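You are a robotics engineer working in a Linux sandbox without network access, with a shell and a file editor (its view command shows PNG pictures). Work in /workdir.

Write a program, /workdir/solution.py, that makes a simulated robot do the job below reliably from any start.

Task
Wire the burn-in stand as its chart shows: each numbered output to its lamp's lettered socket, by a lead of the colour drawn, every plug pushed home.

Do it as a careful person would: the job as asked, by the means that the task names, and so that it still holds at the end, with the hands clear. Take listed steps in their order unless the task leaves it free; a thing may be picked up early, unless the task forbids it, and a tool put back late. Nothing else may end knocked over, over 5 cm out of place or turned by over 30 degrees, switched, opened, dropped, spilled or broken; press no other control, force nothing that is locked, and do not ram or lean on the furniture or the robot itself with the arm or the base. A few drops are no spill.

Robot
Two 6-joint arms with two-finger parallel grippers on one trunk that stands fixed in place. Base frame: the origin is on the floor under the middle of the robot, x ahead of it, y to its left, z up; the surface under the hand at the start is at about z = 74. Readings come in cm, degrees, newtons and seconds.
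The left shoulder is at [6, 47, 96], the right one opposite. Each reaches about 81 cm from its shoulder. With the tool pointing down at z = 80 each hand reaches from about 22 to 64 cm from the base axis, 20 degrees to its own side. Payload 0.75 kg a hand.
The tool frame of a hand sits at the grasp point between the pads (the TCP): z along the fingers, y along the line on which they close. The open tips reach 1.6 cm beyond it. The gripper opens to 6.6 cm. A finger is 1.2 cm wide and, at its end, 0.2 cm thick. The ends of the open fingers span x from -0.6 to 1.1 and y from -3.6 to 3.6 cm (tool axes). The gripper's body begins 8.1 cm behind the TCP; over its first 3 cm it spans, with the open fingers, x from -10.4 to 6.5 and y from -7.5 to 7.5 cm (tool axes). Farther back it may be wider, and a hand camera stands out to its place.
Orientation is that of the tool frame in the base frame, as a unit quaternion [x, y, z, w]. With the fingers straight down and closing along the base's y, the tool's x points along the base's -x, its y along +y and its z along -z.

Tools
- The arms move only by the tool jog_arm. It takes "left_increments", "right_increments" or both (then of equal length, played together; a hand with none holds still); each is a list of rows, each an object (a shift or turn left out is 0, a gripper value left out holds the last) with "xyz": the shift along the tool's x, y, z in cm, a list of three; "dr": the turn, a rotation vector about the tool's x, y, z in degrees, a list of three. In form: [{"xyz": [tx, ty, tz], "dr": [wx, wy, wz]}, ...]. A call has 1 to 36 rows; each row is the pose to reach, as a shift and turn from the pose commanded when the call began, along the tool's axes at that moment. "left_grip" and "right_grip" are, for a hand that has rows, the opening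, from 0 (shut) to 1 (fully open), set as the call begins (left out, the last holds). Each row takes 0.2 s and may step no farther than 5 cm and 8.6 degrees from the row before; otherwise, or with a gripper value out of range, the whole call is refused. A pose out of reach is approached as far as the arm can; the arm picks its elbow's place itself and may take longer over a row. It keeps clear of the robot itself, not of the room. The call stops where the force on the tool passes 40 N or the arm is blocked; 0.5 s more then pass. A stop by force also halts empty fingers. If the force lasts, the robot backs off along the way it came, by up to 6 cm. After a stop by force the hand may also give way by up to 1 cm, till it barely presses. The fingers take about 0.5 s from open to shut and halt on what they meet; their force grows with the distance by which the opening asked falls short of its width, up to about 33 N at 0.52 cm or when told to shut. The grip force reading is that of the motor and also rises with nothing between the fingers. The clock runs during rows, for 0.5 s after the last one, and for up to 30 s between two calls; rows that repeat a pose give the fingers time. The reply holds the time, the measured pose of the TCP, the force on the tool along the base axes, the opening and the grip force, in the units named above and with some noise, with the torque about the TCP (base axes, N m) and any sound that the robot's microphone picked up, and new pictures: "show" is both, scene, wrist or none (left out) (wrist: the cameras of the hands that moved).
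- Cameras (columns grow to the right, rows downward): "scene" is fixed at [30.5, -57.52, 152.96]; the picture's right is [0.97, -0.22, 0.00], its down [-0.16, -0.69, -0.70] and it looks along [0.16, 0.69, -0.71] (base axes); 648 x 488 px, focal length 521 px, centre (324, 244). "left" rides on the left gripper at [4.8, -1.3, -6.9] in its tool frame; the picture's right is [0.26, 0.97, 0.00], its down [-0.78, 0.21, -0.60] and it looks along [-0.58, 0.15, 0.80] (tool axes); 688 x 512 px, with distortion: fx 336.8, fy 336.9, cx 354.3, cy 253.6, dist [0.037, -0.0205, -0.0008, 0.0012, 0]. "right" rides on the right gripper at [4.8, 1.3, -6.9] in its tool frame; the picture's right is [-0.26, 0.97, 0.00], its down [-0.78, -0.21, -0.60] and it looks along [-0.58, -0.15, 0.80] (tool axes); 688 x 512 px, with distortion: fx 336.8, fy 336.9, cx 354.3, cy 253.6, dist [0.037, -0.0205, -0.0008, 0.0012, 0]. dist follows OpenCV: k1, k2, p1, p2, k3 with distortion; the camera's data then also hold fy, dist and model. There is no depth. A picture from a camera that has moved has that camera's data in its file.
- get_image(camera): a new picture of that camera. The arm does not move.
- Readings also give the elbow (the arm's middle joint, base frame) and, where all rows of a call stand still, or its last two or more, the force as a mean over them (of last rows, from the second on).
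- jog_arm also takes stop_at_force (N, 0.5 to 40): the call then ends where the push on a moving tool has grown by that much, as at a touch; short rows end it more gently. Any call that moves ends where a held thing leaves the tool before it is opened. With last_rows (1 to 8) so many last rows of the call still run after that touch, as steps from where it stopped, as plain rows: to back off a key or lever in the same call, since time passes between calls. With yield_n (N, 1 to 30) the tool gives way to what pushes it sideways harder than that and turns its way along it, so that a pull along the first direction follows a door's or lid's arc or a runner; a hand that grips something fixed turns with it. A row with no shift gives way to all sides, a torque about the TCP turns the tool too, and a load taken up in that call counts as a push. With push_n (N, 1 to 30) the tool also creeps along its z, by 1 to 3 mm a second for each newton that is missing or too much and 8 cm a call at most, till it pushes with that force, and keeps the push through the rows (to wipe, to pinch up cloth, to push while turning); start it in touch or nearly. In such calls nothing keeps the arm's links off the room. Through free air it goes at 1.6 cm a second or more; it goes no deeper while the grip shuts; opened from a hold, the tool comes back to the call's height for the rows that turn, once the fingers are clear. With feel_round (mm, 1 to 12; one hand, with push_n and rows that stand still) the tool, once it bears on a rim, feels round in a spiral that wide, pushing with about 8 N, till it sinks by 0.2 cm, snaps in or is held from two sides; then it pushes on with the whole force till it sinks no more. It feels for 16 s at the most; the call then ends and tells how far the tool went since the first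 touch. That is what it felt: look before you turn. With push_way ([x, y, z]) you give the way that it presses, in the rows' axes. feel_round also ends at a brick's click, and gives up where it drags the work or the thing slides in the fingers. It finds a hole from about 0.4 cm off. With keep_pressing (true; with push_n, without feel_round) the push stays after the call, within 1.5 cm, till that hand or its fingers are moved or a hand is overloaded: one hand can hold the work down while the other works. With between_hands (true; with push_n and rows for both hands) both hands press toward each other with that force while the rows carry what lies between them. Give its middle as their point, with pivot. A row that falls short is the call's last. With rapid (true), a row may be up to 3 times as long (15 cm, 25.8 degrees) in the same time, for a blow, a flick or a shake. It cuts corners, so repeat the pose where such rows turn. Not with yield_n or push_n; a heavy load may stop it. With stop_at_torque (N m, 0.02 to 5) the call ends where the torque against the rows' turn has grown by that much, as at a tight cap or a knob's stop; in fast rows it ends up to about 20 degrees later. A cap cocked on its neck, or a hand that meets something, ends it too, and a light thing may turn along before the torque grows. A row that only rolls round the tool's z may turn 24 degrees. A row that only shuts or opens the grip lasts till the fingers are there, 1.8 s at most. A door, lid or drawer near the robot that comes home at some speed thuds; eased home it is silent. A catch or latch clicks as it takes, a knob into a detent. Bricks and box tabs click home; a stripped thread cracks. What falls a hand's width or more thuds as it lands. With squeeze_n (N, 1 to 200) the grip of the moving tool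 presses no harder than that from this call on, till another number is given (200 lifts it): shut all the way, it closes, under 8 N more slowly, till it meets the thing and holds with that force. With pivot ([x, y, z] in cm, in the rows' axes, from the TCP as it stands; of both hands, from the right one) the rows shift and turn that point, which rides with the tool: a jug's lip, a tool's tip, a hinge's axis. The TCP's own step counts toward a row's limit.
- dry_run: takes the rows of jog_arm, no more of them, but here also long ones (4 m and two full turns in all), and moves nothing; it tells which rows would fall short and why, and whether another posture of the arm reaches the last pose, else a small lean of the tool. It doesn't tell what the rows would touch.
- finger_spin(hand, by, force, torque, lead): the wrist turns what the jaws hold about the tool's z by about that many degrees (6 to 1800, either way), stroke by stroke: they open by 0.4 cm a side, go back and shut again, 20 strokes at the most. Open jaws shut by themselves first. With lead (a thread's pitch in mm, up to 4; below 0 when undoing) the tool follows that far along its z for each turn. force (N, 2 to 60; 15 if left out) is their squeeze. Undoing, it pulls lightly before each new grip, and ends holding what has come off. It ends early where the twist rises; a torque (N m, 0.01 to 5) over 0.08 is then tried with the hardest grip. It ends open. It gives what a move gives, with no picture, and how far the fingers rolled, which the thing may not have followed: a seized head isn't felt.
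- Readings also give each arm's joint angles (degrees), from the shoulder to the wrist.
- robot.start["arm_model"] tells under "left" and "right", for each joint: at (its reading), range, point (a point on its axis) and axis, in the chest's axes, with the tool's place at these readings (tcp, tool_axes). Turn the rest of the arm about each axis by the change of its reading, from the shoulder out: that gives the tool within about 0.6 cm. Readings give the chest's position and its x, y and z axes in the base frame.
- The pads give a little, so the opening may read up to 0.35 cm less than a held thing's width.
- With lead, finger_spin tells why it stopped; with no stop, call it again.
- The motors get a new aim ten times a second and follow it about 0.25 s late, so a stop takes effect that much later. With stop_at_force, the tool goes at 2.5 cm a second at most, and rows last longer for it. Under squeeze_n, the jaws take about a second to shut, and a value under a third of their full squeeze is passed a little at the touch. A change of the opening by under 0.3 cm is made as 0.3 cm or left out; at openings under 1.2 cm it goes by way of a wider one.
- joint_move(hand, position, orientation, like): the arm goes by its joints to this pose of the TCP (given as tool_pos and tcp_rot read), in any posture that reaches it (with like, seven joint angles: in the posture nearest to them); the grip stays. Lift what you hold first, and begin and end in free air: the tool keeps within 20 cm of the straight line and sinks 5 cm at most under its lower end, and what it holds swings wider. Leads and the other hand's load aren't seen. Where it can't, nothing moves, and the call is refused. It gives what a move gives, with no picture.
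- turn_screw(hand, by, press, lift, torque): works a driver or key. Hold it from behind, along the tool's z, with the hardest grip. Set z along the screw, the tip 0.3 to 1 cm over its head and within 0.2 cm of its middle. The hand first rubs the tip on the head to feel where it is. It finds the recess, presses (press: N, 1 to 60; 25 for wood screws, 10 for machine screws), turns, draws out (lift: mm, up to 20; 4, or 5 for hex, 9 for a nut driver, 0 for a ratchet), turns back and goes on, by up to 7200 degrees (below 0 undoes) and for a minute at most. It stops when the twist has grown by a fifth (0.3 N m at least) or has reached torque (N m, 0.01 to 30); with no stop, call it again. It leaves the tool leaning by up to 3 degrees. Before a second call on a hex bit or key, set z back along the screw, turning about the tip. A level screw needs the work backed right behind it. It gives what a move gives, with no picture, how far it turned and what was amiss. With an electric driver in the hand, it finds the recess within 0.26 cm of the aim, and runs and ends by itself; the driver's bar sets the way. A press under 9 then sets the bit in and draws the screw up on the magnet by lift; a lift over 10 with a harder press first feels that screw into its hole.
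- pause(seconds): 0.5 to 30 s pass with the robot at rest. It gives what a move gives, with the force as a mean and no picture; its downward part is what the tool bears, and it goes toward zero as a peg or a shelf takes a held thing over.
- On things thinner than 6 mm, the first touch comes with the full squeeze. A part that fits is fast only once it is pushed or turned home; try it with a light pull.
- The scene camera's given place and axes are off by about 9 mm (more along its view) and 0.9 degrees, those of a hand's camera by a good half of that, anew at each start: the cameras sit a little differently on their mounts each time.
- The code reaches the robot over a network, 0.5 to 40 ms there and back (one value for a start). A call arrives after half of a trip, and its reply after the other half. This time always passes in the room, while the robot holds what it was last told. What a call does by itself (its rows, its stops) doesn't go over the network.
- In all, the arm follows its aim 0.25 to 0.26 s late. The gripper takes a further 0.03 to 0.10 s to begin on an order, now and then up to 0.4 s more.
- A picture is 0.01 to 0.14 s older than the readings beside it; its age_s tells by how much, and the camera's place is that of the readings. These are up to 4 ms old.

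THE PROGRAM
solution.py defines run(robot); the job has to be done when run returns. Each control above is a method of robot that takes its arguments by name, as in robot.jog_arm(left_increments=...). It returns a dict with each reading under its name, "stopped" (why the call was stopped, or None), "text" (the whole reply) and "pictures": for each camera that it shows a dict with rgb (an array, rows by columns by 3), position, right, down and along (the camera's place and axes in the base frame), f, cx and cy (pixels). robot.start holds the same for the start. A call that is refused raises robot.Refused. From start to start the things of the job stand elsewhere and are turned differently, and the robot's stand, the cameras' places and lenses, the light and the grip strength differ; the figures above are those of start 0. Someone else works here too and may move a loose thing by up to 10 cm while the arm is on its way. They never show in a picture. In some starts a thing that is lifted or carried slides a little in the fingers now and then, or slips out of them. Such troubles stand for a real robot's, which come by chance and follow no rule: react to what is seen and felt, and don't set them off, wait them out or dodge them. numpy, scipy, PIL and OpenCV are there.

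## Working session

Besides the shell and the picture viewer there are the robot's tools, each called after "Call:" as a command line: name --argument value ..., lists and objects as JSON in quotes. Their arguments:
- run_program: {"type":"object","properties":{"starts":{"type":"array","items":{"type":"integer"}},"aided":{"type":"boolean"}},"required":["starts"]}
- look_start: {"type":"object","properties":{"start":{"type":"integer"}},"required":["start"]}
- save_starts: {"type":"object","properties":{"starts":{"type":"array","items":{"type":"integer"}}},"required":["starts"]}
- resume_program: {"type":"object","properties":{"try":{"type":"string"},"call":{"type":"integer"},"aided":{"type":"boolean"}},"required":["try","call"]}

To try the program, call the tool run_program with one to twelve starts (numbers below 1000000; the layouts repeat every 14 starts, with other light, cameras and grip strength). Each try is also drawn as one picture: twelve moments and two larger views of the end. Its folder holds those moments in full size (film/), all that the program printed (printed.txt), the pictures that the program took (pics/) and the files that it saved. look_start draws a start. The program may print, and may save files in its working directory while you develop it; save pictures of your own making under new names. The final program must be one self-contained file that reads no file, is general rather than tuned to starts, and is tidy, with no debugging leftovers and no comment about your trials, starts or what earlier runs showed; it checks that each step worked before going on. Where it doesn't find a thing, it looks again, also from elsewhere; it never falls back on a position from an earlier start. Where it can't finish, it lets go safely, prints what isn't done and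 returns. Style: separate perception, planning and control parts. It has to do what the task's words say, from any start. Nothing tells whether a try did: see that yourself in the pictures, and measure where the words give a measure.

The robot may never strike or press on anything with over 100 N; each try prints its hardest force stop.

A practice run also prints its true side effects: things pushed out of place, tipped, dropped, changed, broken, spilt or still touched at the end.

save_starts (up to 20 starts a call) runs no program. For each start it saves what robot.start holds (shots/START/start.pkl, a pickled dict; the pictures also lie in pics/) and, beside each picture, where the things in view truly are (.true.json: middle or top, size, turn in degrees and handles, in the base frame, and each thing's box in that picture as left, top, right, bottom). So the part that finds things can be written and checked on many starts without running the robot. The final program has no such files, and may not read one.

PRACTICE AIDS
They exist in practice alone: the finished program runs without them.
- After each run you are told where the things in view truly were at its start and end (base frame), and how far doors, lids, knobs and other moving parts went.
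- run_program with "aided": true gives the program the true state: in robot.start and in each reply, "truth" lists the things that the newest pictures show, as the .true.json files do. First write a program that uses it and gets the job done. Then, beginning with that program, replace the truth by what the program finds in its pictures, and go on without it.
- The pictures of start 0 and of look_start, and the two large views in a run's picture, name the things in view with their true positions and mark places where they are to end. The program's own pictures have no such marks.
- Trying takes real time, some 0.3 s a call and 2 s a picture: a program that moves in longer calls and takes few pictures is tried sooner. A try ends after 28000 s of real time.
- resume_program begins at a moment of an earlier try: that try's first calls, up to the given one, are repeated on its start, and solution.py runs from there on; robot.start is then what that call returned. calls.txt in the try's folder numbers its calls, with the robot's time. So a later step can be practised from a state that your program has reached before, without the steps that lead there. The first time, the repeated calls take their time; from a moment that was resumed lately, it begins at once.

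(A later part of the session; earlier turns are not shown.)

```bash
cd /workdir && cat src/d_plan.py
```

```text
# ---------------------------------------------------------------- planning

STAND_OFF = 3.5
CARRY_HEIGHT = 10.5
LEANS = (28, 22, 35, 42, 16, 48)
ROLLS = (0, 12, 22)
# The strip of the table, in the stand's frame, on which leads may be put down.
TABLE_STRIP = (-30.5, -8.0)
# A grip that costs more than this is not worth trying.
HINDERED = 2.6


class Grip:
    """How the fingers take a plug: how far forward, how wide they open, and how much higher than usual."""

    def __init__(self, forward=0.0, opening=2.5, raised=0.0):
        self.forward, self.opening, self.raised = forward, opening, raised
        self.cost = abs(forward) + (2.5 - opening) + 3 * raised

    def hold(self, lean):
        """The tool's pose in the plug's frame; the fingertips end just above the plug's underside."""
        rotation = hand_rotation(0, lean)
        corner = FINGER_CORNERS[0] * [1, 0, 1]
        return pose(rotation, np.array([self.forward - 0.35, 0, 0.2 + self.raised - BODY_HALF[2]]) - rotation @ corner)

    def hindrance(self, balls):
        """How much the balls, given in the plug's frame, are in the way of the fingers as they come down, shut and lift."""
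        x, y, z, radius = balls[:, 0] - self.forward, np.abs(balls[:, 1]), balls[:, 2], balls[:, 3]
        margin = radius + 0.12
        rise = np.max([0 * x, 1.1 * (-0.35 - x - margin), 6 * (x - 0.6 - margin), 3 * (y - self.opening / 2 - 0.2 - margin)], 0)
        depth = z + radius - (0.2 + self.raised - BODY_HALF[2] + rise)
        beside = ramp(depth, -0.05, 0.2) * np.interp(rise, (0.3, 1.5, 6), (1, 0.25, 0)) * (y + margin > BODY_HALF[1])
        overhead = (z > 0.55) * ramp(np.abs(balls[:, 0] - 0.2), 2.7, 2.0) * ramp(y, self.opening / 2 + 0.5, self.opening / 2)
        return np.max(np.maximum(beside, overhead), initial=0)


GRIPS = [Grip(forward, opening, raised) for raised in (0.0, 0.4) for opening in (2.5, 1.95) for forward in (0.0, 0.3, -0.45)]
CORD_GRIP = Grip(opening=2.0, raised=-0.25)


def cord_balls(cord):
    points = ndimage.zoom(cord, (3, 1), order=1) if len(cord) > 1 else np.zeros((0, 3))
    return np.column_stack([points, np.full(len(points), CORD_RADIUS)])


def body_balls(plug):
    return np.column_stack([apply(plug.frame, np.outer([-1.8, -0.7, 0, 0.7, 1.9], [1, 0, 0])), [0.4, 0.7, 0.7, 0.7, 0.25]])


def obstacles(plugs):
    """Balls, each a place and a radius, that cover these plugs and their halves of the cords."""
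    cords = [cord_balls(plug.cord[:len(plug.cord) // 2 + 1]) for plug in plugs if plug.cord is not None]
    return np.vstack([np.zeros((0, 4))] + [body_balls(plug) for plug in plugs] + cords)


def seen_from(frame, balls):
    return np.column_stack([apply(inverse(frame), balls[:, :3]), balls[:, 3]])


def crowding(balls, frame, low, high):
    """How many of the balls reach into a box of a frame."""
    balls = seen_from(frame, balls)
    return ((balls[:, :3] + balls[:, 3:] > low) & (balls[:, :3] - balls[:, 3:] < high)).all(1).sum()


def grip_costs(balls, plug, failures):
    """What each grip on a plug costs. balls: the other leads; failures: places and grips that went wrong."""
    failed = [grip for place, grip in failures if np.linalg.norm(place - plug.centre) < 2.0]
    balls = seen_from(levelled(plug.frame), np.vstack([balls, cord_balls(plug.cord[3:]), body_balls(plug.mate)]))
    return {grip: grip.cost + 4 * grip.hindrance(balls) + 2 * failed.count(grip) + len(failed) for grip in GRIPS}


def finger_gap(hold):
    """How far the fingers stay from the stand's face when a plug that is held like this is home."""
    edge = apply(hold, FINGER_EDGE)
    return BODY_HALF[0] - np.interp([0, FACE_ABOVE_SOCKET], edge[:, 2], edge[:, 0]).max()


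def is_secure(hold):
    """Whether the fingertips still have a good part of a plug's body between them."""
    x, _, z = apply(hold, FINGER_CORNERS).T
    return z.min() < 0.3 and x.max() > -0.7 and x.min() < 0.7


def seated_pose(stand, socket, gap=0.0, roll=0.0):
    """A plug's pose before a socket, with this gap between its body and the stand."""
    return stand @ pose(turn([roll, 0, 0]), socket_point(*socket) - [BODY_HALF[0] + gap, 0, 0])


def pin_miss(stand, socket, frame):
    """Where a plug's pin is, in the stand's axes, from where it is when the plug is home."""
    return apply(inverse(seated_pose(stand, socket)) @ frame, [PIN_TIP, 0, 0]) - [PIN_TIP, 0, 0]


def in_a_socket(stand, frame):
    return any((np.abs(pin_miss(stand, socket, frame)) < [1.5, 0.6, 0.6]).all() for socket in np.ndindex(2, COLUMNS))


def levelled(frame):
    """A plug's pose without its roll, which the fingers undo."""
    return pose(plug_rotation(heading_of(frame[:3, 0]), np.degrees(np.arcsin(frame[2, 0]))), frame[:3, 3])


def at_height(frame, height):
    return shifted(frame, [0, 0, height - frame[2, 3]])


def table_height(stand):
    return stand[2, 3] - OUTPUT_HEIGHT


def hand_clearance(stand, tool):
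    """Height of the hand, less its fingers, above the table and the stand."""
    points = apply(inverse(stand) @ tool, HAND_POINTS)
    floor = np.full(len(points), -OUTPUT_HEIGHT)
    for front, height in STAND_PROFILE:
        floor[(points[:, 0] > front - 0.8) & (np.abs(points[:, 1]) < STAND_HALF_WIDTH + 1)] = height
    return (points[:, 2] - floor).min()


def route_cost(arm, stand, tools):
    """How awkward it is to take the tool straight from pose to pose, and the posture to start in; inf if it can't be done."""
    path = [arm.posture(tools[0])]
    if path[0] is None or arm.posture(tools[-1]) is None:
        return np.inf, None
    for start, end in zip(tools, tools[1:]):
        step = difference(end, start)
        count = int(max(np.linalg.norm(step[:3]) / 4, np.linalg.norm(step[3:]) / 8)) + 1
        for share in np.arange(1, count + 1) / count:
            tool = moved(start, step * share)
            path.append(arm.solve(tool, path[-1]))
            if path[-1] is None or arm.chain.margin(path[-1]) < 7 or path[-1][4] < 6 or path[-1][2] < 20 or hand_clearance(stand, tool) < 1.5:
                return np.inf, None
    path = np.array(path)
    return 0.15 * max(0, 14 - path[:, 4].min()) + 0.2 * max(0, 16 - path[-1, 4]) + 0.08 * max(0, 40 - path[:, 2].min()), path[0]


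class Transfer:
    """A way to take a plug somewhere: the arm, its grip and hold, and the plug's last poses."""

    def __init__(self, stand, frame, arm, grip, hold, way, cost, socket=None, roll=0.0):
        self.stand, self.frame, self.arm, self.grip, self.hold, self.way = stand, frame, arm, grip, hold, way
        self.cost, self.socket, self.roll, self.posture = cost, socket, roll, None

    def approach(self, frame):
        """Tool poses on the way down to a plug with this frame; the last is the grasp, kept off the table."""
        tool = frame @ self.hold
        lowest = apply(tool, FINGER_CORNERS)[:, 2].min()
        grasp = shifted(tool, [0, 0, max(0, table_height(self.stand) + 0.2 + self.grip.raised - lowest)])
        back = unit(grasp[:3, 0] * [1, 1, 0])
        return [shifted(grasp, back * behind + [0, 0, above]) for behind, above in ((2, 13), (1.5, 4.5), (0, 1.7), (0, 0))]

    def carry(self, frame):
        """The plug's poses from this one on: out of its socket if it is in one, up, over the other leads, and down."""
        places = [frame @ pose(position=[-STAND_OFF, 0, 0])] if in_a_socket(self.stand, frame) else []
        start, end = (places or [frame])[0], self.way[0]
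        height = table_height(self.stand) + CARRY_HEIGHT
        if np.linalg.norm((end - start)[:2, 3]) < 2.5:
            height = max(start[2, 3], end[2, 3]) + 0.5
        return places + [at_height(start, max(height, start[2, 3] + 0.5)), at_height(end, height)] + self.way

    def route(self):
        tools, places = self.approach(self.frame), self.carry(self.frame)
        if self.socket is not None:
            places.append(seated_pose(self.stand, self.socket, -0.5, self.roll))
        return tools + [place @ inverse(self.frame) @ tools[-1] for place in places]


class Tow(Transfer):
    """A way to drag a lead over the table by its cord. The frame is that of a plug that would lie where the cord is taken."""

    def carry(self, frame):
        return [shifted(frame, [0, 0, 0.8]), shifted(self.way[0], [0, 0, 0.8]), shifted(self.way[0], [0, 0, 0.4])]


def easiest(transfers):
    """The cheapest of the transfers that its arm can make, or None."""
    best = None
    for transfer in sorted(transfers, key=lambda transfer: transfer.cost):
        if best is not None and best.cost < transfer.cost + 0.2:
            break
        cost, transfer.posture = route_cost(transfer.arm, transfer.stand, transfer.route())
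        transfer.cost += cost
        if transfer.cost < (np.inf if best is None else best.cost):
            best = transfer
    return best


def descent_shift(balls, stand, socket):
    """From the stand-off before a socket to the clearest place to come down."""
    ready = seated_pose(stand, socket, STAND_OFF)
    shifts = [stand[:3, :3] @ [-back, aside, 0] for back in (0, 4) for aside in (0, -3.5, 3.5)]
    return min(shifts, key=lambda shift: np.linalg.norm(shift) + crowding(balls, shifted(ready, shift), [-2.3, -1.2, -0.7], [2.6, 1.2, CARRY_HEIGHT]))


def plan_insertion(arms, stand, frame, costs, socket, descent=np.zeros(3)):
    """The easiest transfer of a plug straight to a socket, or None. costs: what each grip costs."""
    transfers = []
    for lean, roll, arm in itertools.product(LEANS, ROLLS, arms):
        grip = min((grip for grip in costs if finger_gap(grip.hold(lean)) > 0.45), key=costs.get)
        cost, roll = costs[grip] + 0.06 * abs(lean - LEANS[0]) + 0.05 * roll, -SIDES[arm.side] * roll
        ready = seated_pose(stand, socket, STAND_OFF, roll)
        transfers.append(Transfer(stand, frame, arm, grip, grip.hold(lean), [shifted(ready, descent), ready], cost, socket, roll))
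    return easiest(transfers)


def resting_places(balls, stand, near, tried):
    """Poses for a plug on the table: first those that are clear, near a point and not among the places tried."""
    places = []
    for x, y in itertools.product(stand[0, 3] + TABLE_STRIP[1] - np.arange(0, 13, 3), near[1] + np.arange(-20, 21, 2.5)):
        spot = np.array([x, y, table_height(stand) + BODY_HALF[2] + 0.1])
        crowd = crowding(balls, pose(position=spot), [-2.5, -2, -1], [3, 2, CARRY_HEIGHT])
        cost = (0.25 * np.linalg.norm((spot - near)[:2]) + min(0.5 * crowd, 4 + 0.1 * crowd)
                + 3 * sum(np.linalg.norm(spot - old) < 3.5 for old in tried))
        places += [(cost + 0.02 * abs(heading), pose(plug_rotation(heading), spot)) for heading in (0, -30, 30)]
    return sorted(places, key=lambda place: place[0])


def plan_relocation(arms, stand, balls, plug, costs, socket, tried):
    """A transfer of a plug to a place on the table from which it can be taken to its socket, or at least toward it."""
    frame, grip, best = levelled(plug.frame), min(costs, key=costs.get), None
    holds = [(0.04 * abs(lean - LEANS[0]), grip.hold(lean)) for lean in (28, 16, 38, 0)]
    holds += [(1.5, pose(turn([0, 0, 180])) @ grip.hold(lean)) for lean in (0, -16)]
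    for place_cost, place in resting_places(balls, stand, seated_pose(stand, socket, 9)[:3, 3], tried)[:150]:
        if best is not None and best[0] < place_cost + 0.6:
            break
        too_far = plug.mate.socket is not None and np.linalg.norm(apply(place, [BOOT_END, 0, 0]) - plug.mate.tail) > CORD_LENGTH - 7
        if too_far or np.abs(difference(place, frame) / [3, 3, 3, 25, 25, 25]).max() < 1:
            continue
        transfer = easiest([Transfer(stand, frame, arm, grip, hold, [place], cost) for cost, hold in holds for arm in arms])
        if transfer is None:
            continue
        sprung = place @ pose(turn([0, 0, 35 * np.sign(place[1, 3] - plug.mate.centre[1])]))
        onward = [plan_insertion(arms, stand, lying, {grip: grip.cost for grip in GRIPS}, socket) for lying in (place, sprung)]
        cost = place_cost + 0.3 * transfer.cost + sum(6 if way is None else 0.5 * way.cost for way in onward)
        if best is None or cost < best[0]:
            best = cost, transfer
    if best is not None:
        best[1].cost += costs[grip]
        return best[1]
    return None


def towed(plug, index, goal):
    """Where a plug ends when a point of its cord is dragged to a goal, taking the cord for a string."""
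    length = 0.9 * CORD_LENGTH * index / (len(plug.cord) - 1)
    length = max(length, np.linalg.norm(plug.tail - plug.cord[index]))
    gap = (plug.tail - goal) * [1, 1, 0]
    if np.linalg.norm(gap) < length + 1:
        return levelled(plug.frame)
    return pose(plug_rotation(heading_of(gap)), goal + unit(gap) * (length - BOOT_END))


def exposure_cost(balls, frame):
    """Grows with what lies over a plug with this frame and its cord, or beside it."""
    over = crowding(balls, frame, [-9, -1.8, 1.5], [3.2, 1.8, CARRY_HEIGHT])
    beside = crowding(balls, frame, [-1.5, -2, -1], [1.5, 2, 1.5])
    return min(2.0 * over, 8 + 0.1 * over) + min(0.4 * beside, 2.5 + 0.05 * beside)


def plan_tow(arms, stand, balls, plug, tried):
    """A way to drag a lead by its cord so that its loose plugs come to lie in the clear, or None."""
    cord, last, options = plug.cord, len(plug.cord) - 1, []
    ends = [end for end in (plug, plug.mate) if end.socket is None]
    for index in range(3, last - 2, 2):
        spot = cord[index] * [1, 1, 0] + [0, 0, max(cord[index, 2] - 0.4, table_height(stand)) + BODY_HALF[2]]
        frame = pose(plug_rotation(heading_of(cord[index - 1] - cord[index + 1])), spot)
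        around = np.vstack([balls, cord_balls(cord[:max(index - 3, 0)]), cord_balls(cord[index + 4:]), body_balls(plug), body_balls(plug.mate)])
        if crowding(around, frame, [-1.0, -1.5, -1], [1.2, 1.5, CARRY_HEIGHT]) or spot[0] > stand[0, 3] - 3:
            continue
        for bearing, distance in itertools.product(range(90, 271, 30), (4, 7, 10, 13)):
            goal = spot + distance * plug_rotation(bearing)[:, 0]
            goal[2] = table_height(stand) + BODY_HALF[2]
            slack = CORD_LENGTH * (last - index) / last - np.linalg.norm(goal - plug.mate.tail)
            if not TABLE_STRIP[0] < goal[0] - stand[0, 3] < TABLE_STRIP[1] or (plug.mate.socket is not None and slack < 2.5):
                continue
            frames = [towed(end, index if end is plug else last - index, goal) for end in ends]
            cost = (0.12 * distance + 0.015 * abs(bearing - 180) + 0.7 * (spot[2] - goal[2]) + 5 * np.allclose(frames[0], levelled(plug.frame))
                    + sum(exposure_cost(balls, lying) + 0.01 * abs(heading_of(lying[:3, 0])) for lying in frames)
                    + 3 * sum(np.linalg.norm(spot - old) < 2.5 for old in tried))
            options.append((cost, frame, pose(frame[:3, :3], goal)))
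    for _, frame, goal in sorted(options, key=lambda option: option[0])[:80]:
        holds = [(0.1 * abs(lean - 8), pose(turn([0, 0, sense])) @ CORD_GRIP.hold(lean)) for sense in (0, 180) for lean in (8, 20, -10)]
        tow = easiest([Tow(stand, frame, arm, CORD_GRIP, hold, [goal], cost) for cost, hold in holds for arm in arms])
        if tow is not None:
            return tow
    return None


def line_sockets(line):
    return (0, line[0]), (1, line[1])


def assign_leads(stand, lines, leads):
    """Pairs lines of the chart with leads of their colour, so that the leads travel little."""
    pairs = []
    for colour in range(len(COLOURS)):
        own_lines, own_leads = [line for line in lines if line[2] == colour], [lead for lead in leads if lead.colour == colour]
        if own_lines and own_leads:
            wanted = [sum(seated_pose(stand, socket)[1, 3] for socket in line_sockets(line)) for line in own_lines]
            found = [lead.centre[1] + lead.mate.centre[1] for lead in own_leads]
            pairs += [(own_lines[i], own_leads[j]) for i, j in zip(*linear_sum_assignment(np.subtract.outer(wanted, found) ** 2))]
    return pairs


def order_cost(stand, line, lead, lines, leads):
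    """How much it would hinder the rest to wire this line now: leads on top go first, and so does all that its cord would cover."""
    low, high = sorted(line[:2])
    cost = 3.0 * min(lead.covered + lead.mate.covered, 2) + 2.5 * sum(low < output < high for output, _, _ in lines) + 0.3 * low
    for other in leads:
        if other is not lead and not (other.trapped or other.mate.trapped):
            x, y, _ = apply(inverse(stand), [other.centre, other.mate.centre]).T
            cost += 3.0 * ((x > -13) & (y > socket_point(0, high)[1] - 2.5) & (y < socket_point(0, low)[1] + 2.5)).any()
    return cost


def first_choices(stand, line, lead):
    """Either plug of a loose lead may go first, to the socket on its own side, but not across its mate; with the costs."""
    sockets = sorted(line_sockets(line), key=lambda socket: socket[1])
    plugs = sorted((lead, lead.mate), key=lambda plug: -plug.centre[1])
    beyond = [side * (plug.mate.centre[1] - seated_pose(stand, socket)[1, 3]) for side, plug, socket in zip((1, -1), plugs, sockets)]
    return [(socket[0] + np.clip(1.5 * (far + 3), 0, 12), plug, socket) for far, plug, socket in zip(beyond, plugs, sockets)]


def choices(stand, chart, plugs):
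    """What could be done next: the cost, the line of the chart, the plug and its socket. A lead that is begun goes first."""
    taken = {plug.socket for plug in plugs}
    paired = [plug for plug in plugs if plug.mate is not None]
    found = []
    for plug in paired:
        if plug.socket is not None and plug.mate.socket is None:
            alone = all(other.doubt < SURE for other in plugs if other.colour == plug.colour and other not in (plug, plug.mate))
            cost = -10 + (0 if alone else np.clip(plug.doubt - SURE, 0, 20))
            found += [(cost, plug.line, plug.mate, socket) for socket in line_sockets(plug.line) if socket not in taken]
    lines = [line for line in chart if taken.isdisjoint(line_sockets(line))]
    leads = [plug for plug in paired if plug.socket is None and plug.mate.socket is None and plug.centre[1] > plug.mate.centre[1]]
    for line, lead in assign_leads(stand, lines, leads):
        line_cost = order_cost(stand, line, lead, lines, leads) + np.clip(lead.doubt - SURE, 0, 6)
        found += [(line_cost + cost, line, plug, socket) for cost, plug, socket in first_choices(stand, line, lead)]
    return found


def plan_move(arms, stand, plugs, plug, socket, failures, tried):
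    """The next move that brings a plug to its socket or nearer to that, or None."""
    balls = obstacles([other for other in plugs if other not in (plug, plug.mate)])
    costs = grip_costs(balls, plug, failures)

    def by_plug(extra):
        transfer = plan_insertion(arms, stand, levelled(plug.frame), costs, socket, descent_shift(balls, stand, socket))
        if transfer is not None and transfer.cost < min(costs.values()) + 3.5:
            return dearer(transfer, extra)
        return dearer(plan_relocation(arms, stand, balls, plug, costs, socket, tried), extra + 3) or dearer(transfer, extra)

    def by_cord(end):
        return dearer(plan_tow(arms, stand, balls, end, tried), 5)

    if plug.trapped or min(costs.values()) > HINDERED:
        return by_cord(plug) or by_plug(12)
    if plug.mate.trapped:
        return by_cord(plug.mate) or by_plug(6)
    return by_plug(0) or by_cord(plug)


def dearer(transfer, extra):
    if transfer is not None:
        transfer.cost += extra
    return transfer
```

```bash
cd /workdir && cat src/e_arm.py src/f_job.py src/dev.py build.py short.sh
```

```text
# ---------------------------------------------------------------- control

class Setback(Exception):
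    """A step did not work out; the job looks again and goes on from what it sees."""


class Arm:
    """One arm, commanded by true poses: it makes up for joint offsets, friction and give."""

    # How far the command of a joint is ahead of its reading as it turns backward and forward.
    USUAL_LEADS = np.array([[-0.3, -1.6, -0.85, -0.4, -0.2, -0.3], [0.3, -0.4, 0.05, 0.3, 0.2, 0.3]])
    LEAD_RANGE = np.array([0.3, 0.8, 0.5, 0.6, 0.4, 0.5])
    # Newton metres for each degree that a joint gives.
    STIFFNESS = np.array([1.6, 4.6, 4.0, 1.3, 3.0, 1.0])

    def __init__(self, robot, side, calibration):
        self.robot, self.side, self.calibration = robot, side, calibration
        chest = pose(position=np.round(robot.start["chest position"], 1))
        self.chain = Chain(robot.start["arm_model"][side], chest)
        self.leads = self.USUAL_LEADS.copy()
        self.take(robot.start)
        self.command = self.read_angles.copy()
        self.in_step = False

    def take(self, reply):
        """Reads the arm's state, refining the coarse joint readings by the finer pose reading."""
        self.reply = reply
        coarse = np.array(reply[self.side + "_joint angles"], float)[self.chain.used]
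        tool, jacobian = self.chain.jacobian(coarse)
        weights = np.r_[[1 / 0.01] * 3, [1 / 0.05] * 3]
        system = np.vstack([jacobian * weights[:, None], np.eye(6) / 0.04])
        error = np.r_[difference(read_tool(reply, self.side), tool) * weights, np.zeros(6)]
        self.read_angles = coarse + np.linalg.lstsq(system, error, rcond=None)[0]

    @property
    def angles(self):
        return self.read_angles + self.calibration.offsets(self.side)

    @property
    def tool(self):
        return self.tool_at(self.angles)

    @property
    def lead(self):
        return self.command - self.read_angles

    @property
    def opening(self):
        return self.reply[self.side + "_width"]

    @property
    def force(self):
        return np.array(self.reply.get(self.side + "_mean force", self.reply[self.side + "_wrist_force"]), float)

    @property
    def heard(self):
        return str(self.reply.get("heard") or "")

    def tool_at(self, angles):
        return self.chain.forward(angles)[0] @ self.calibration.finger_shift(self.side)

    def solve(self, tool, seed):
        return self.chain.solve(tool @ inverse(self.calibration.finger_shift(self.side)), seed)

    def posture(self, tool):
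        return self.chain.posture(tool @ inverse(self.calibration.finger_shift(self.side)))

    def jump(self, posture):
        """Goes to a posture by the joints. The goal is absolute, so the robot's command is known afterwards."""
        command = posture - self.calibration.offsets(self.side) + self.USUAL_LEADS.mean(0)
        tool, like = self.chain.forward(command)[0], np.zeros(7)
        like[self.chain.used] = command
        try:
            self.take(self.robot.joint_move(hand=self.side, position=tool[:3, 3].tolist(), like=like.tolist(),
                                            orientation=Rotation.from_matrix(tool[:3, :3]).as_quat().tolist()))
        except self.robot.Refused as refusal:
            raise Setback(f"a move was refused: {refusal}") from refusal
        self.command, self.in_step = command, True
        self.check()

    def send(self, commands, opening=None, **options):
        """Plays joint commands, given as the motors read them, as the rows of one call."""
        origin = inverse(self.chain.forward(self.command)[0])
        steps = [origin @ self.chain.forward(command)[0] for command in commands]
        options[self.side + "_increments"] = [{"xyz": step[:3, 3].tolist(), "dr": rotvec(step).tolist()} for step in steps]
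        if opening is not None:
            options[self.side + "_grip"] = float(np.clip(opening / FULL_OPENING, 0, 1))
        try:
            self.take(self.robot.jog_arm(**options))
        except self.robot.Refused as refusal:
            raise Setback(f"a move was refused: {refusal}") from refusal
        self.command = np.array(commands[-1])
        self.check()

    def check(self):
        """Raises a setback if the arm is not following its command."""
        if self.reply["stopped"] or "out of reach" in self.reply["text"] or np.abs(self.lead).max() > 12:
            self.command, self.in_step = self.read_angles.copy(), False
            raise Setback("the arm was stopped on its way")

    def play(self, commands, hold=1, **options):
        """Sends commands in calls and rows of lawful length."""
        rows, previous = [], self.command
        for command in list(commands) + [commands[-1]] * hold:
            step = difference(self.chain.forward(command)[0], self.chain.forward(previous)[0])
            count = int(max(np.linalg.norm(step[:3]) / 4.2, np.linalg.norm(step[3:]) / 7.5, np.abs(command - previous).max() / 10)) + 1
            rows += [previous + (command - previous) * (n + 1) / count for n in range(count)]
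            previous = command
        for first in range(0, len(rows), 36):
            last = first + 36 >= len(rows)
            self.send(rows[first:first + 36], **{name: value for name, value in options.items() if last or name != "show"})

    def follow(self, path, free=True, **options):
        """Goes through postures, leading each joint in the way that it turns. A free move teaches the leads."""
        joints, offsets = np.arange(6), self.calibration.offsets(self.side)
        commands, previous, way = [], self.angles, np.zeros(6)
        for angles in path:
            turning = np.abs(angles - previous) > 0.04
            way, previous = np.where(turning, np.sign(angles - previous), way), np.where(turning, angles, previous)
            rest = np.clip(self.lead, *self.leads)
            commands.append(angles - offsets + np.where(way == 0, rest, self.leads[(way > 0).astype(int), joints]))
        self.play(commands, **options)
        if free:
            for joint in np.flatnonzero(way):
                self.leads[int(way[joint] > 0), joint] = self.lead[joint]
            self.leads = np.sort(np.clip(self.leads, self.USUAL_LEADS - self.LEAD_RANGE, self.USUAL_LEADS + self.LEAD_RANGE), 0)

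    def move(self, *targets, pace=2.5, **options):
        """Takes the tool straight from pose to pose, easing in at the end."""
        start, path = self.tool, [self.angles]
        for target in targets:
            step = difference(target, start)
            count = int(np.ceil(max(np.linalg.norm(step[:3]) / pace, np.linalg.norm(step[3:]) / (3 * pace), 1)))
            easing = [0.35, 0.1, 0] if target is targets[-1] else [0]
            for share in np.r_[np.arange(1, count), count - np.array(easing)] / count:
                path.append(self.solve(moved(start, step * share), path[-1]))
                if path[-1] is None:
                    raise Setback("a pose is out of reach")
            start = target
        self.follow(path[1:], **options)

    def swing(self, goal, **options):
        """Goes to a posture through free air: the wrist's joints turn evenly while the fingertips go straight."""
        if not self.in_step or self.angles[4] < 3:
            upright = self.posture(pose(hand_rotation(0, 5), self.tool[:3, 3]))
            self.jump(goal if upright is None else upright)
        start, origin = self.angles, self.tool[:3, 3]
        shift = self.tool_at(goal)[:3, 3] - origin
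        count = int(max(np.linalg.norm(shift) / 3.5, np.abs(goal - start).max() / 8)) + 1
        path = []
        for share in np.r_[np.arange(1, count), count - np.array([0.35, 0.1])] / count:
            angles = start + share * (goal - start)
            for _ in range(4):
                tool, jacobian = self.chain.jacobian(angles)
                miss, lever = origin + share * shift - tool[:3, 3], jacobian[:3, :3]
                angles[:3] += np.linalg.solve(lever.T @ lever + 0.003 * np.eye(3), lever.T @ miss)
                angles[2] = max(angles[2], 20)
            path.append(angles)
        self.follow(path + [goal], **options)

    def press(self, tool, force, lead, rows=4, **options):
        """Aims at a pose and bears on it with a force, by bending each joint as far as that force needs."""
        goal = self.solve(tool, self.angles)
        if goal is None:
            raise Setback("a pose is out of reach")
        torque = np.degrees(self.chain.jacobian(goal)[1][:3]).T @ force / 100
        command = goal - self.calibration.offsets(self.side) + lead + torque / self.STIFFNESS
        self.play([self.command + (command - self.command) * (n + 1) / rows for n in range(rows)], hold=2, **options)

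    def relax(self):
        """Takes the command back to where the tool is, so that it presses on nothing."""
        self.press(self.tool, np.zeros(3), self.leads.mean(0), rows=2)

    def stay(self, rows=1, **options):
        self.send([self.command] * rows, **options)

    def view(self):
        """The newest picture of this hand's camera."""
        view = HandView(self.reply, self.side, self.chain)
        self.calibration.aim(view)
        return view


# ---------------------------------------------------------------- the job

# Poses of the left hand for pictures of the sockets (x, y, z, heading, lean); the right hand's are mirrored.
CALIBRATION_POSES = ((34, 14, 96, 0, 30), (38, 26, 92, 15, 25), (42, 34, 84, 0, 25), (40, 22, 82, -25, 25), (40, 18, 86, 10, 40),
                     (40, 8, 88, -20, 35), (46, 14, 88, 0, 35), (38, 10, 94, 10, 10), (34, 14, 100, 0, 55))
# For each round of pictures of the table: how far to either side, and the hand's two poses in turn (x, heading, lean).
SURVEY_ROUNDS = ((43, ((31, 0, -18), (38, 0, 5))), (47, ((40, -30, -10), (30, 25, 0))))
PUSHES = (2, 7, 13, 19, 25, 31)
MOST_MOVES = 40


class Job:
    def __init__(self, robot):
        self.robot = robot  # dev
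        self.calibration = Calibration()
        self.arms = {side: Arm(robot, side, self.calibration) for side in SIDES}
        self.parked = set()
        self.chart = None
        self.snapped = {}
        self.plugs = []
        self.failed_grips = []
        self.tried_spots = []
        self.delays = Counter()

    @property
    def stand(self):
        return self.calibration.stand

    def park(self, side):
        if side not in self.parked:
            arm = self.arms[side]
            arm.swing(arm.posture(pose(hand_rotation(0, 0), [28, 38 * SIDES[side], 104])), opening=FULL_OPENING)
            self.parked.add(side)

    def use(self, side):
        """The arm of that side, with the other one out of its way."""
        for other in SIDES.keys() - {side}:
            self.park(other)
        self.parked.discard(side)
        return self.arms[side]

    def look_from(self, side, tool):
        """A list with the picture from that pose, or an empty one if the hand doesn't get there."""
        posture = self.arms[side].posture(tool)
        if posture is not None:
            with suppress(Setback):
                arm = self.use(side)
                arm.swing(posture, opening=FULL_OPENING, show="wrist")
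                return [arm.view()]
        note("NO LOOK", side, tool[:3, 3], posture)  # dev
        return []

    def calibrate(self):
        calibration, views = self.calibration, {side: [] for side in SIDES}
        for side, sign in SIDES.items():
            for x, y, z, heading, lean in CALIBRATION_POSES:
                views[side] += self.look_from(side, pose(hand_rotation(sign * heading, lean), [x, sign * y, z]))
        every = views["left"] + views["right"]
        any(calibration.search(view, 74.0) for view in every)
        for side in SIDES:
            calibration.add_fingers(views[side], self.arms[side].opening)
            for view in views[side]:
                if calibration.add(view, 10 if len(calibration.sightings[side]) < 3 else 4, 6):
                    calibration.solve()
        calibration.renumber(calibration.columns_seen()[0])
        calibration.sightings = {side: [] for side in SIDES}
        counts = [calibration.add(view, 2.5) for view in every]
        fit = calibration.solve()
        note("calibrated", counts, calibration.columns_seen(), calibration.place, np.sqrt(np.mean(fit.fun ** 2)))  # dev
        keep("cal", (calibration.place, calibration.errors))  # dev
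        for view in every:
            calibration.aim(view)
        self.chart = read_chart(every, self.stand)
        note("chart", self.chart)  # dev
        calibration.sightings = {side: [] for side in SIDES}

    def survey(self, reach, poses):
        """Pictures from above, all along the stand."""
        places = list(enumerate(self.stand[1, 3] + np.linspace(-reach, reach, 14)))
        views = []
        for side in sorted(SIDES, key=lambda side: side in self.parked):
            own = [(n, y) for n, y in places if (y > 0) == (side == "left")]
            for n, y in sorted(own, key=lambda place: abs(place[1])):
                x, heading, lean = poses[n % 2]
                views += self.look_from(side, pose(hand_rotation(SIDES[side] * heading, lean), [x, y, self.calibration.table + 21]))
        return views

    def read_table(self, views):
        """Finds all plugs and cords; True if they add up to the chart's leads. A plug in a wrong socket counts as loose."""
        table, (x, y) = self.calibration.table, self.stand[:2, 3]
        counts = [2 * sum(line[2] == colour for line in self.chart) for colour in range(len(COLOURS))]
        seated = [Plug(line[2], seated_pose(self.stand, socket), socket=socket, line=line) for socket, line in self.snapped.items()]
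        seated = [plug for plug in seated if is_home(views, plug.colour, plug.frame)]
        self.plugs = seated + find_plugs(views, [x - 35, y - 56, table], [x + 6, y + 56], seated)
        pair_plugs(views, self.plugs, table, counts)
        for plug in reversed(seated):
            if is_miswired(plug, seated):
                note("MISWIRED", plug.socket, plug.mate.socket)  # dev
                del self.snapped[plug.socket]
                plug.socket = plug.line = None
                break
        mark_covered(views, self.plugs)
        keep("survey", (len(self.robot.log), len(views), [(p.colour, p.frame, p.quality, p.socket, p.cord, p.doubt) for p in self.plugs]))  # dev
        note("survey", len(self.robot.log), len(views), "seated", len(seated), "of", len(self.snapped), "loose", "".join(f" {COLOURS[p.colour][0]}{p.centre[1]:.0f}{'T' * p.trapped}{'c' * p.covered}{'?%.0f' % p.doubt if p.doubt > SURE else ''}" for p in sorted(self.plugs[len(seated):], key=lambda p: -p.centre[1])), [(p.socket, round(min(p.doubt, 999))) for p in seated if p.doubt > SURE], "t", self.robot.log[-1][2]["time"])  # dev
        return len(seated) == len(self.snapped) and len(self.plugs) == sum(counts) and all(plug.doubt < 2 * SURE for plug in self.plugs)

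    def see(self):
        """Looks at the table, and again from elsewhere if that leaves doubt."""
        views = []
        for reach, poses in SURVEY_ROUNDS:
            views += self.survey(reach, poses)
            if self.read_table(views):
                break

    def descend(self, arm, grasp, leeway):
        """Lowers the open fingers in small steps, so that they don't bear down on anything."""
        for above in (0.9, 0.5, 0.2, 0):
            arm.move(shifted(grasp, [0, 0, above]), pace=0.45, free=above > 0.4)
            height = arm.tool[2, 3] - grasp[2, 3]
            note(" down", above, difference(grasp, arm.tool), arm.force)  # dev
            if height > (leeway if arm.force[2] > 4 else leeway + above + 0.35):
                raise Setback("something is in the way of the fingers")

    def pick(self, transfer, colour):
        """Looks closely at a plug and grips it; returns its pose in the tool frame."""
        arm, frame, views = transfer.arm, transfer.frame, []
        for stage in (1, 2):
            arm.move(transfer.approach(frame)[stage], pace=2.0 / stage, show="wrist")
            views.append(arm.view())
            seen, match, area = fit_body(views, colour, frame, [0.5, 0.5, 0.2, 3, 4, 6])
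            if stage == 2 and np.linalg.norm((seen - frame)[:3, 3]) > 0.35:
                seen, match, area = fit_body(views[1:], colour, frame, [0.5, 0.5, 0.02, 3, 4, 6])
            note(" approach", stage, difference(seen, transfer.frame), round(match, 2), round(area, 1), "z", round(seen[2, 3] - self.calibration.table, 2))  # dev
            if match < 0.6:
                raise Setback("the plug is no longer where it was")
            frame = levelled(seen)
        self.descend(arm, transfer.approach(frame)[-1], 0.12)
        held = inverse(arm.tool) @ frame
        arm.stay(4, opening=0)
        note(" shut", arm.opening)  # dev
        if abs(arm.opening - GRIPPED_WIDTH) > 0.1:
            raise Setback("the fingers did not close on the plug alone")
        held[1, 3] = 0
        return held

    def see_held(self, arm, colour, held):
        """The pose of the gripped plug in the tool frame, as the newest picture shows it."""
        if arm.opening < GRIPPED_WIDTH - 0.2:
            raise Setback("the plug has left the fingers")
        seen, match, area = fit_body([arm.view()], colour, arm.tool @ held, [0.3, 0.1, 0.3, 1, 10, 1])
        hold = inverse(seen) @ arm.tool
        note(" held", difference(inverse(held) @ inverse(hold), np.eye(4)), round(match, 2), round(area, 1), arm.opening, "tips", apply(hold, FINGER_CORNERS)[:, ::2].ravel(), "gap", round(finger_gap(hold), 2))  # dev
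        if match < 0.65 or not is_secure(hold):
            raise Setback("the plug has slid in the fingers")
        return inverse(hold)

    def carry(self, transfer, held, **options):
        """Takes what is gripped along its way, but not against a snagged cord."""
        arm = transfer.arm
        places = transfer.carry(arm.tool @ held)
        if in_a_socket(self.stand, arm.tool @ held):
            arm.move(places.pop(0) @ inverse(held), pace=0.5, free=False)
        arm.move(*[place @ inverse(held) for place in places], pace=1.5, stop_at_force=15, free=False, **options)

    def line_up(self, transfer, colour, held):
        """Brings the pin before the socket, moving forward only so that the joints' play stays taken up."""
        arm, socket = transfer.arm, transfer.socket
        aim = socket_shift(arm.view(), self.stand, socket)
        stand = self.stand if aim is None else shifted(self.stand, aim)
        for leeway in (0.16, 0.2, 0.35):
            arm.move(seated_pose(stand, socket, 2.3, transfer.roll) @ inverse(held), pace=0.6, show="wrist")
            held = self.see_held(arm, colour, held)
            if finger_gap(inverse(held)) < 0.15 or hand_clearance(stand, seated_pose(stand, socket, 0, transfer.roll) @ inverse(held)) < 0.6:
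                raise Setback("the plug can't be pushed home as it is held")
            for gap in (1.8, 1.35):
                arm.move(seated_pose(stand, socket, gap, transfer.roll) @ inverse(held), pace=0.3)
            miss = np.linalg.norm(pin_miss(stand, socket, arm.tool @ held)[1:])
            note(" near", pin_miss(stand, socket, arm.tool @ held), arm.lead, aim)  # dev
            if miss < leeway:
                return stand, held
            if miss > 0.8:
                break
            arm.move(seated_pose(stand, socket, STAND_OFF, transfer.roll) @ inverse(held), pace=0.8)
        raise Setback("something holds the plug off its socket")

    def push_home(self, transfer, stand, held):
        """Slides the pin in and pushes ever harder; True once the plug has snapped in."""
        arm, socket, lead = transfer.arm, transfer.socket, transfer.arm.lead
        gap, snapped = -pin_miss(stand, socket, arm.tool @ held)[0], False
        for force in PUSHES:
            goal = seated_pose(stand, socket, max(0.0, gap - (0.6 if force < 5 else 0.25)), transfer.roll)
            arm.press(goal @ inverse(held), force * stand[:3, 0], lead)
            miss = pin_miss(stand, socket, arm.tool @ held)
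            note(" push", force, miss, arm.force, arm.heard, "call", len(self.robot.log) - 1)  # dev
            gap, snapped = -miss[0], "snap" in arm.heard
            if snapped:
                arm.press(seated_pose(stand, socket, -0.15, transfer.roll) @ inverse(held), force * stand[:3, 0], lead, rows=2)
                note(" push on", pin_miss(stand, socket, arm.tool @ held), arm.force, arm.heard)  # dev
            if snapped or (gap > 0.8 and force > 10) or (gap > 0.5 and np.linalg.norm(miss[1:]) > 0.4 + 0.02 * force):
                break
        arm.relax()
        return snapped

    def insert(self, transfer, colour, held):
        arm = transfer.arm
        for _ in range(3):
            stand, held = self.line_up(transfer, colour, self.see_held(arm, colour, held))
            if self.push_home(transfer, stand, held):
                return
            arm.move(seated_pose(stand, transfer.socket, STAND_OFF, transfer.roll) @ inverse(held), pace=0.6, free=False, show="wrist")
        raise Setback("the plug would not go in")

    def lay_down(self, transfer, plug, held, near):
        """Puts a gripped plug on a clear place of the table near a point."""
        arm = transfer.arm
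        frame = arm.tool @ held
        balls = obstacles([other for other in self.plugs if other not in (plug, plug.mate)])
        for _, place in resting_places(balls, self.stand, near, [])[:40]:
            way = Transfer(self.stand, frame, arm, transfer.grip, inverse(held), [place], 0)
            if route_cost(arm, self.stand, [lying @ inverse(held) for lying in way.carry(frame)])[0] < np.inf:
                self.carry(way, held)
                break

    def take_plug(self, transfer, plug):
        """Takes a plug to its socket or resting place; if that fails on the way, lays it down."""
        self.failed_grips.append((plug.centre, transfer.grip))
        held, refuge = self.pick(transfer, plug.colour), plug.centre
        try:
            self.carry(transfer, held, show="none" if transfer.socket is None else "wrist")
            self.failed_grips.pop()
            if transfer.socket is not None:
                refuge = transfer.way[-1][:3, 3]
                self.insert(transfer, plug.colour, held)
        except Setback as setback:  # dev
            note(" failed:", setback)  # dev
            if transfer.arm.opening > GRIPPED_WIDTH - 0.2:
                self.lay_down(transfer, plug, held, refuge)
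            raise

    def take_cord(self, tow):
        arm = tow.arm
        _, near, over, grasp = tow.approach(tow.frame)
        arm.move(near, over, pace=1.5)
        self.descend(arm, grasp, 0.4)
        arm.stay(6, opening=CORD_RADIUS)
        note(" cord", arm.opening, arm.reply[arm.side + "_grip_force"])  # dev
        self.carry(tow, inverse(grasp) @ tow.frame)

    def withdraw(self, arm, opening):
        """Lets go and rises: first along the fingers, then up and away from the stand, or else straight up."""
        with suppress(Setback):
            arm.stay(2, opening=opening)
        tool = arm.tool
        clear = shifted(tool, np.array([0, 0, 2]) - 2 * tool[2, 1] * tool[:3, 1] - tool[:3, 2])
        height = max(3, self.calibration.table + 16 - tool[2, 3])
        for back in (min(-1, self.stand[0, 3] - 8 - tool[0, 3]), 0):
            with suppress(Setback):
                return arm.move(clear, shifted(tool, [back, 0, height]))

    def plan(self):
        """The best move, with its line of the chart and its plug; None if there is none."""
        best = None
        options = [(cost + self.delays[line], line, plug, socket) for cost, line, plug, socket in choices(self.stand, self.chart, self.plugs)]
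        for cost, line, plug, socket in sorted(options, key=lambda option: option[0]):
            if best is not None and best[0] < cost + 0.3:
                break
            move = plan_move(self.arms.values(), self.stand, self.plugs, plug, socket, self.failed_grips, self.tried_spots)
            note(" option", line, plug.centre, round(plug.heading), socket, "cost", round(cost, 1), move and (type(move).__name__, move.socket, round(move.cost, 1)))  # dev
            if move is not None and (best is None or cost + move.cost < best[0]):
                best = cost + move.cost, move, line, plug
        return best and best[1:]

    def make(self, move, line, plug):
        """Makes a move and leaves the hand empty and raised, whatever happens."""
        note("MOVE", line, COLOURS[plug.colour][0], plug.centre, round(plug.heading), "->", move.socket or (type(move).__name__, move.frame[:3, 3], move.way[-1][:3, 3], round(heading_of(move.way[-1][:3, 0]))), move.arm.side, "hold", rotvec(move.hold @ pose(hand_rotation(0, 0))).round(), "roll", move.roll, "grip", GRIPS.index(move.grip) if move.grip in GRIPS else "cord", "cost", round(move.cost, 1), "down", (move.way[0][:2, 3] - move.way[-1][:2, 3]).round(), "call", len(self.robot.log))  # dev
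        arm = self.use(move.arm.side)
        arm.swing(move.posture, opening=move.grip.opening)
        try:
            if isinstance(move, Tow):
                self.tried_spots.append(move.frame[:3, 3])
                self.take_cord(move)
            else:
                self.take_plug(move, plug)
        finally:
            self.withdraw(arm, move.grip.opening)
        if move.socket is None:
            self.tried_spots.append(move.way[-1][:3, 3])
            self.delays[line] += 1
        else:
            self.snapped.pop(move.socket, None)
            self.snapped[move.socket] = line
            self.tried_spots.clear()

    def open_lines(self):
        """The lines of the chart that the newest pictures do not show wired."""
        taken = {plug.socket for plug in self.plugs}
        return [line for line in self.chart if not taken.issuperset(line_sockets(line))]

    def work(self):
        self.calibrate()
        self.see()
        idle = 0
        for _ in range(MOST_MOVES):
            if not self.open_lines() or idle > 2:
                break
            planned = self.plan()
            idle = idle + 1 if planned is None else 0
            if planned is not None:
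                try:
                    self.make(*planned)
                except Setback as setback:
                    note("SETBACK", setback, len(self.robot.log))  # dev
                    self.delays[planned[1]] += 3
            self.see()
            self.robot.save()  # dev
        for side in SIDES:
            self.park(side)
        print(len(self.open_lines()), "lines open")


def run(robot):
    robot = Rec(robot)  # dev
    try:  # dev
        Job(robot).work()
    finally:  # dev
        robot.save()  # dev


import pickle, time
np.set_printoptions(precision=2,suppress=True,linewidth=200)
KEPT=[]
def note(*a):
    with open('notes.txt','a') as f: print(*a,file=f)
def keep(name,value):
    import copy; KEPT.append((name,copy.deepcopy(value)))
class Rec:
    """records all calls"""
    def __init__(s, robot):
        s._r=robot; s.start=robot.start; s.Refused=robot.Refused; s.log=[('start',{},s.strip(robot.start))]
    def strip(s,r):
        r=dict(r); r['pictures']={k:{a:b for a,b in p.items() if a!='rgb'} for k,p in r.get('pictures',{}).items()}; return r
    def __getattr__(s, name):
        f=getattr(s._r,name)
        def call(**kw):
            r=f(**kw); s.log.append((name,kw,s.strip(r)))
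            if r.get('stopped'): note('   STOPPED',len(s.log)-1,r['stopped'][:150])
            if 'out of reach' in r.get('text',''): note('   REACH',len(s.log)-1,[l for l in r['text'].split('\n') if 'out of reach' in l])
            if r.get('heard') and r['heard']!='snap': note('   HEARD',len(s.log)-1,r['heard'])
            return r
        return call
    def save(s):
        note('  -- t',s.log[-1][2]['time'],len(s.log),'cpu',time.process_time())
        pickle.dump(s.log,open('log.pkl','wb')); pickle.dump(KEPT,open('kept.pkl','wb'))
import sys,glob,re
src=''.join(open(f).read() for f in sorted(glob.glob('/workdir/src/[a-z]_*.py')))
if 'final' in sys.argv:
    src=''.join(l for l in src.splitlines(True) if not l.rstrip().endswith('# dev'))
else: src+=open('/workdir/src/dev.py').read()
compile(src,'solution.py','exec')
open('/workdir/solution.py','w').write(src); print(len(src.splitlines()),'lines')
#!/bin/sh
grep -v -E '^ (approach|half|down|shut|held|near|push|option)|^  --|^LINE|^chart' runs/$1/notes.txt | sed -e 's/doubts \[[^]]*\]//' -e 's/array//' -e 's/ leads .* t / t /' -e 's/  */ /g' | cut -c1-${2:-200}
```

View /workdir/tmp/m.png

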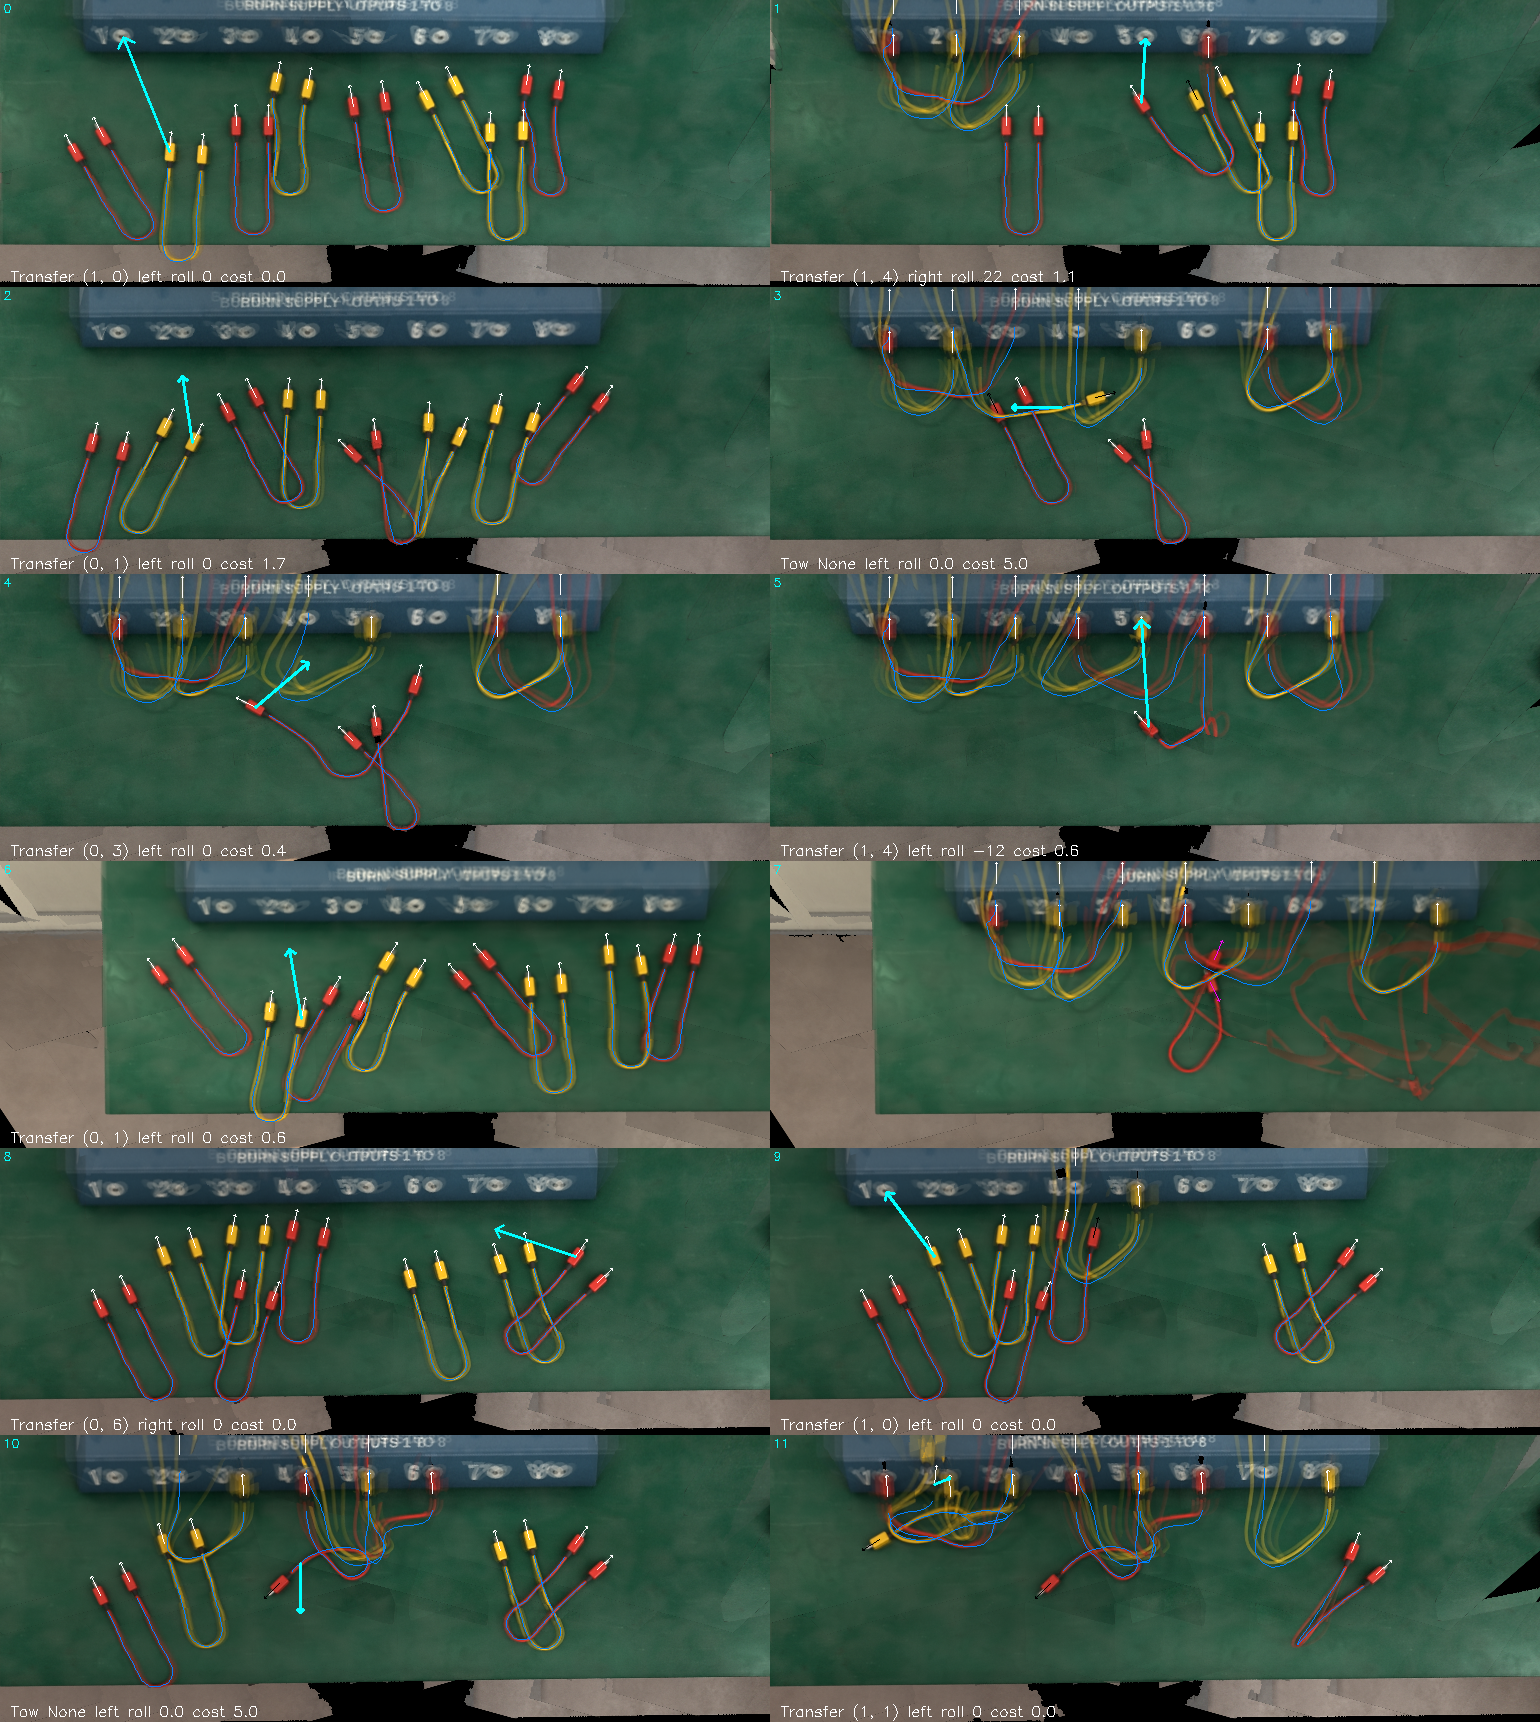

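```bash
cd /workdir && python3 build.py && cat > short.sh <<'EOF'
#!/bin/sh
grep -v -E '^ (approach|half|down|shut|held|near|push|option|cord)|^  --|^chart' runs/$1/notes.txt | sed -e 's/array//g' -e 's/np.float64//g' -e 's/  */ /g' | cut -c1-${2:-200}
EOF
ls runs; pgrep -a top | head
```

```text
1739 lines
002_start1
003_start0
004_start0
004_start14
005_start8
006_start0
007_start11
007_start2
007_start3
007_start6
008_start0
008_start2
008_start3
008_start6
009_start0
009_start3
009_start6
010_start0
010_start2
010_start3
010_start6
```

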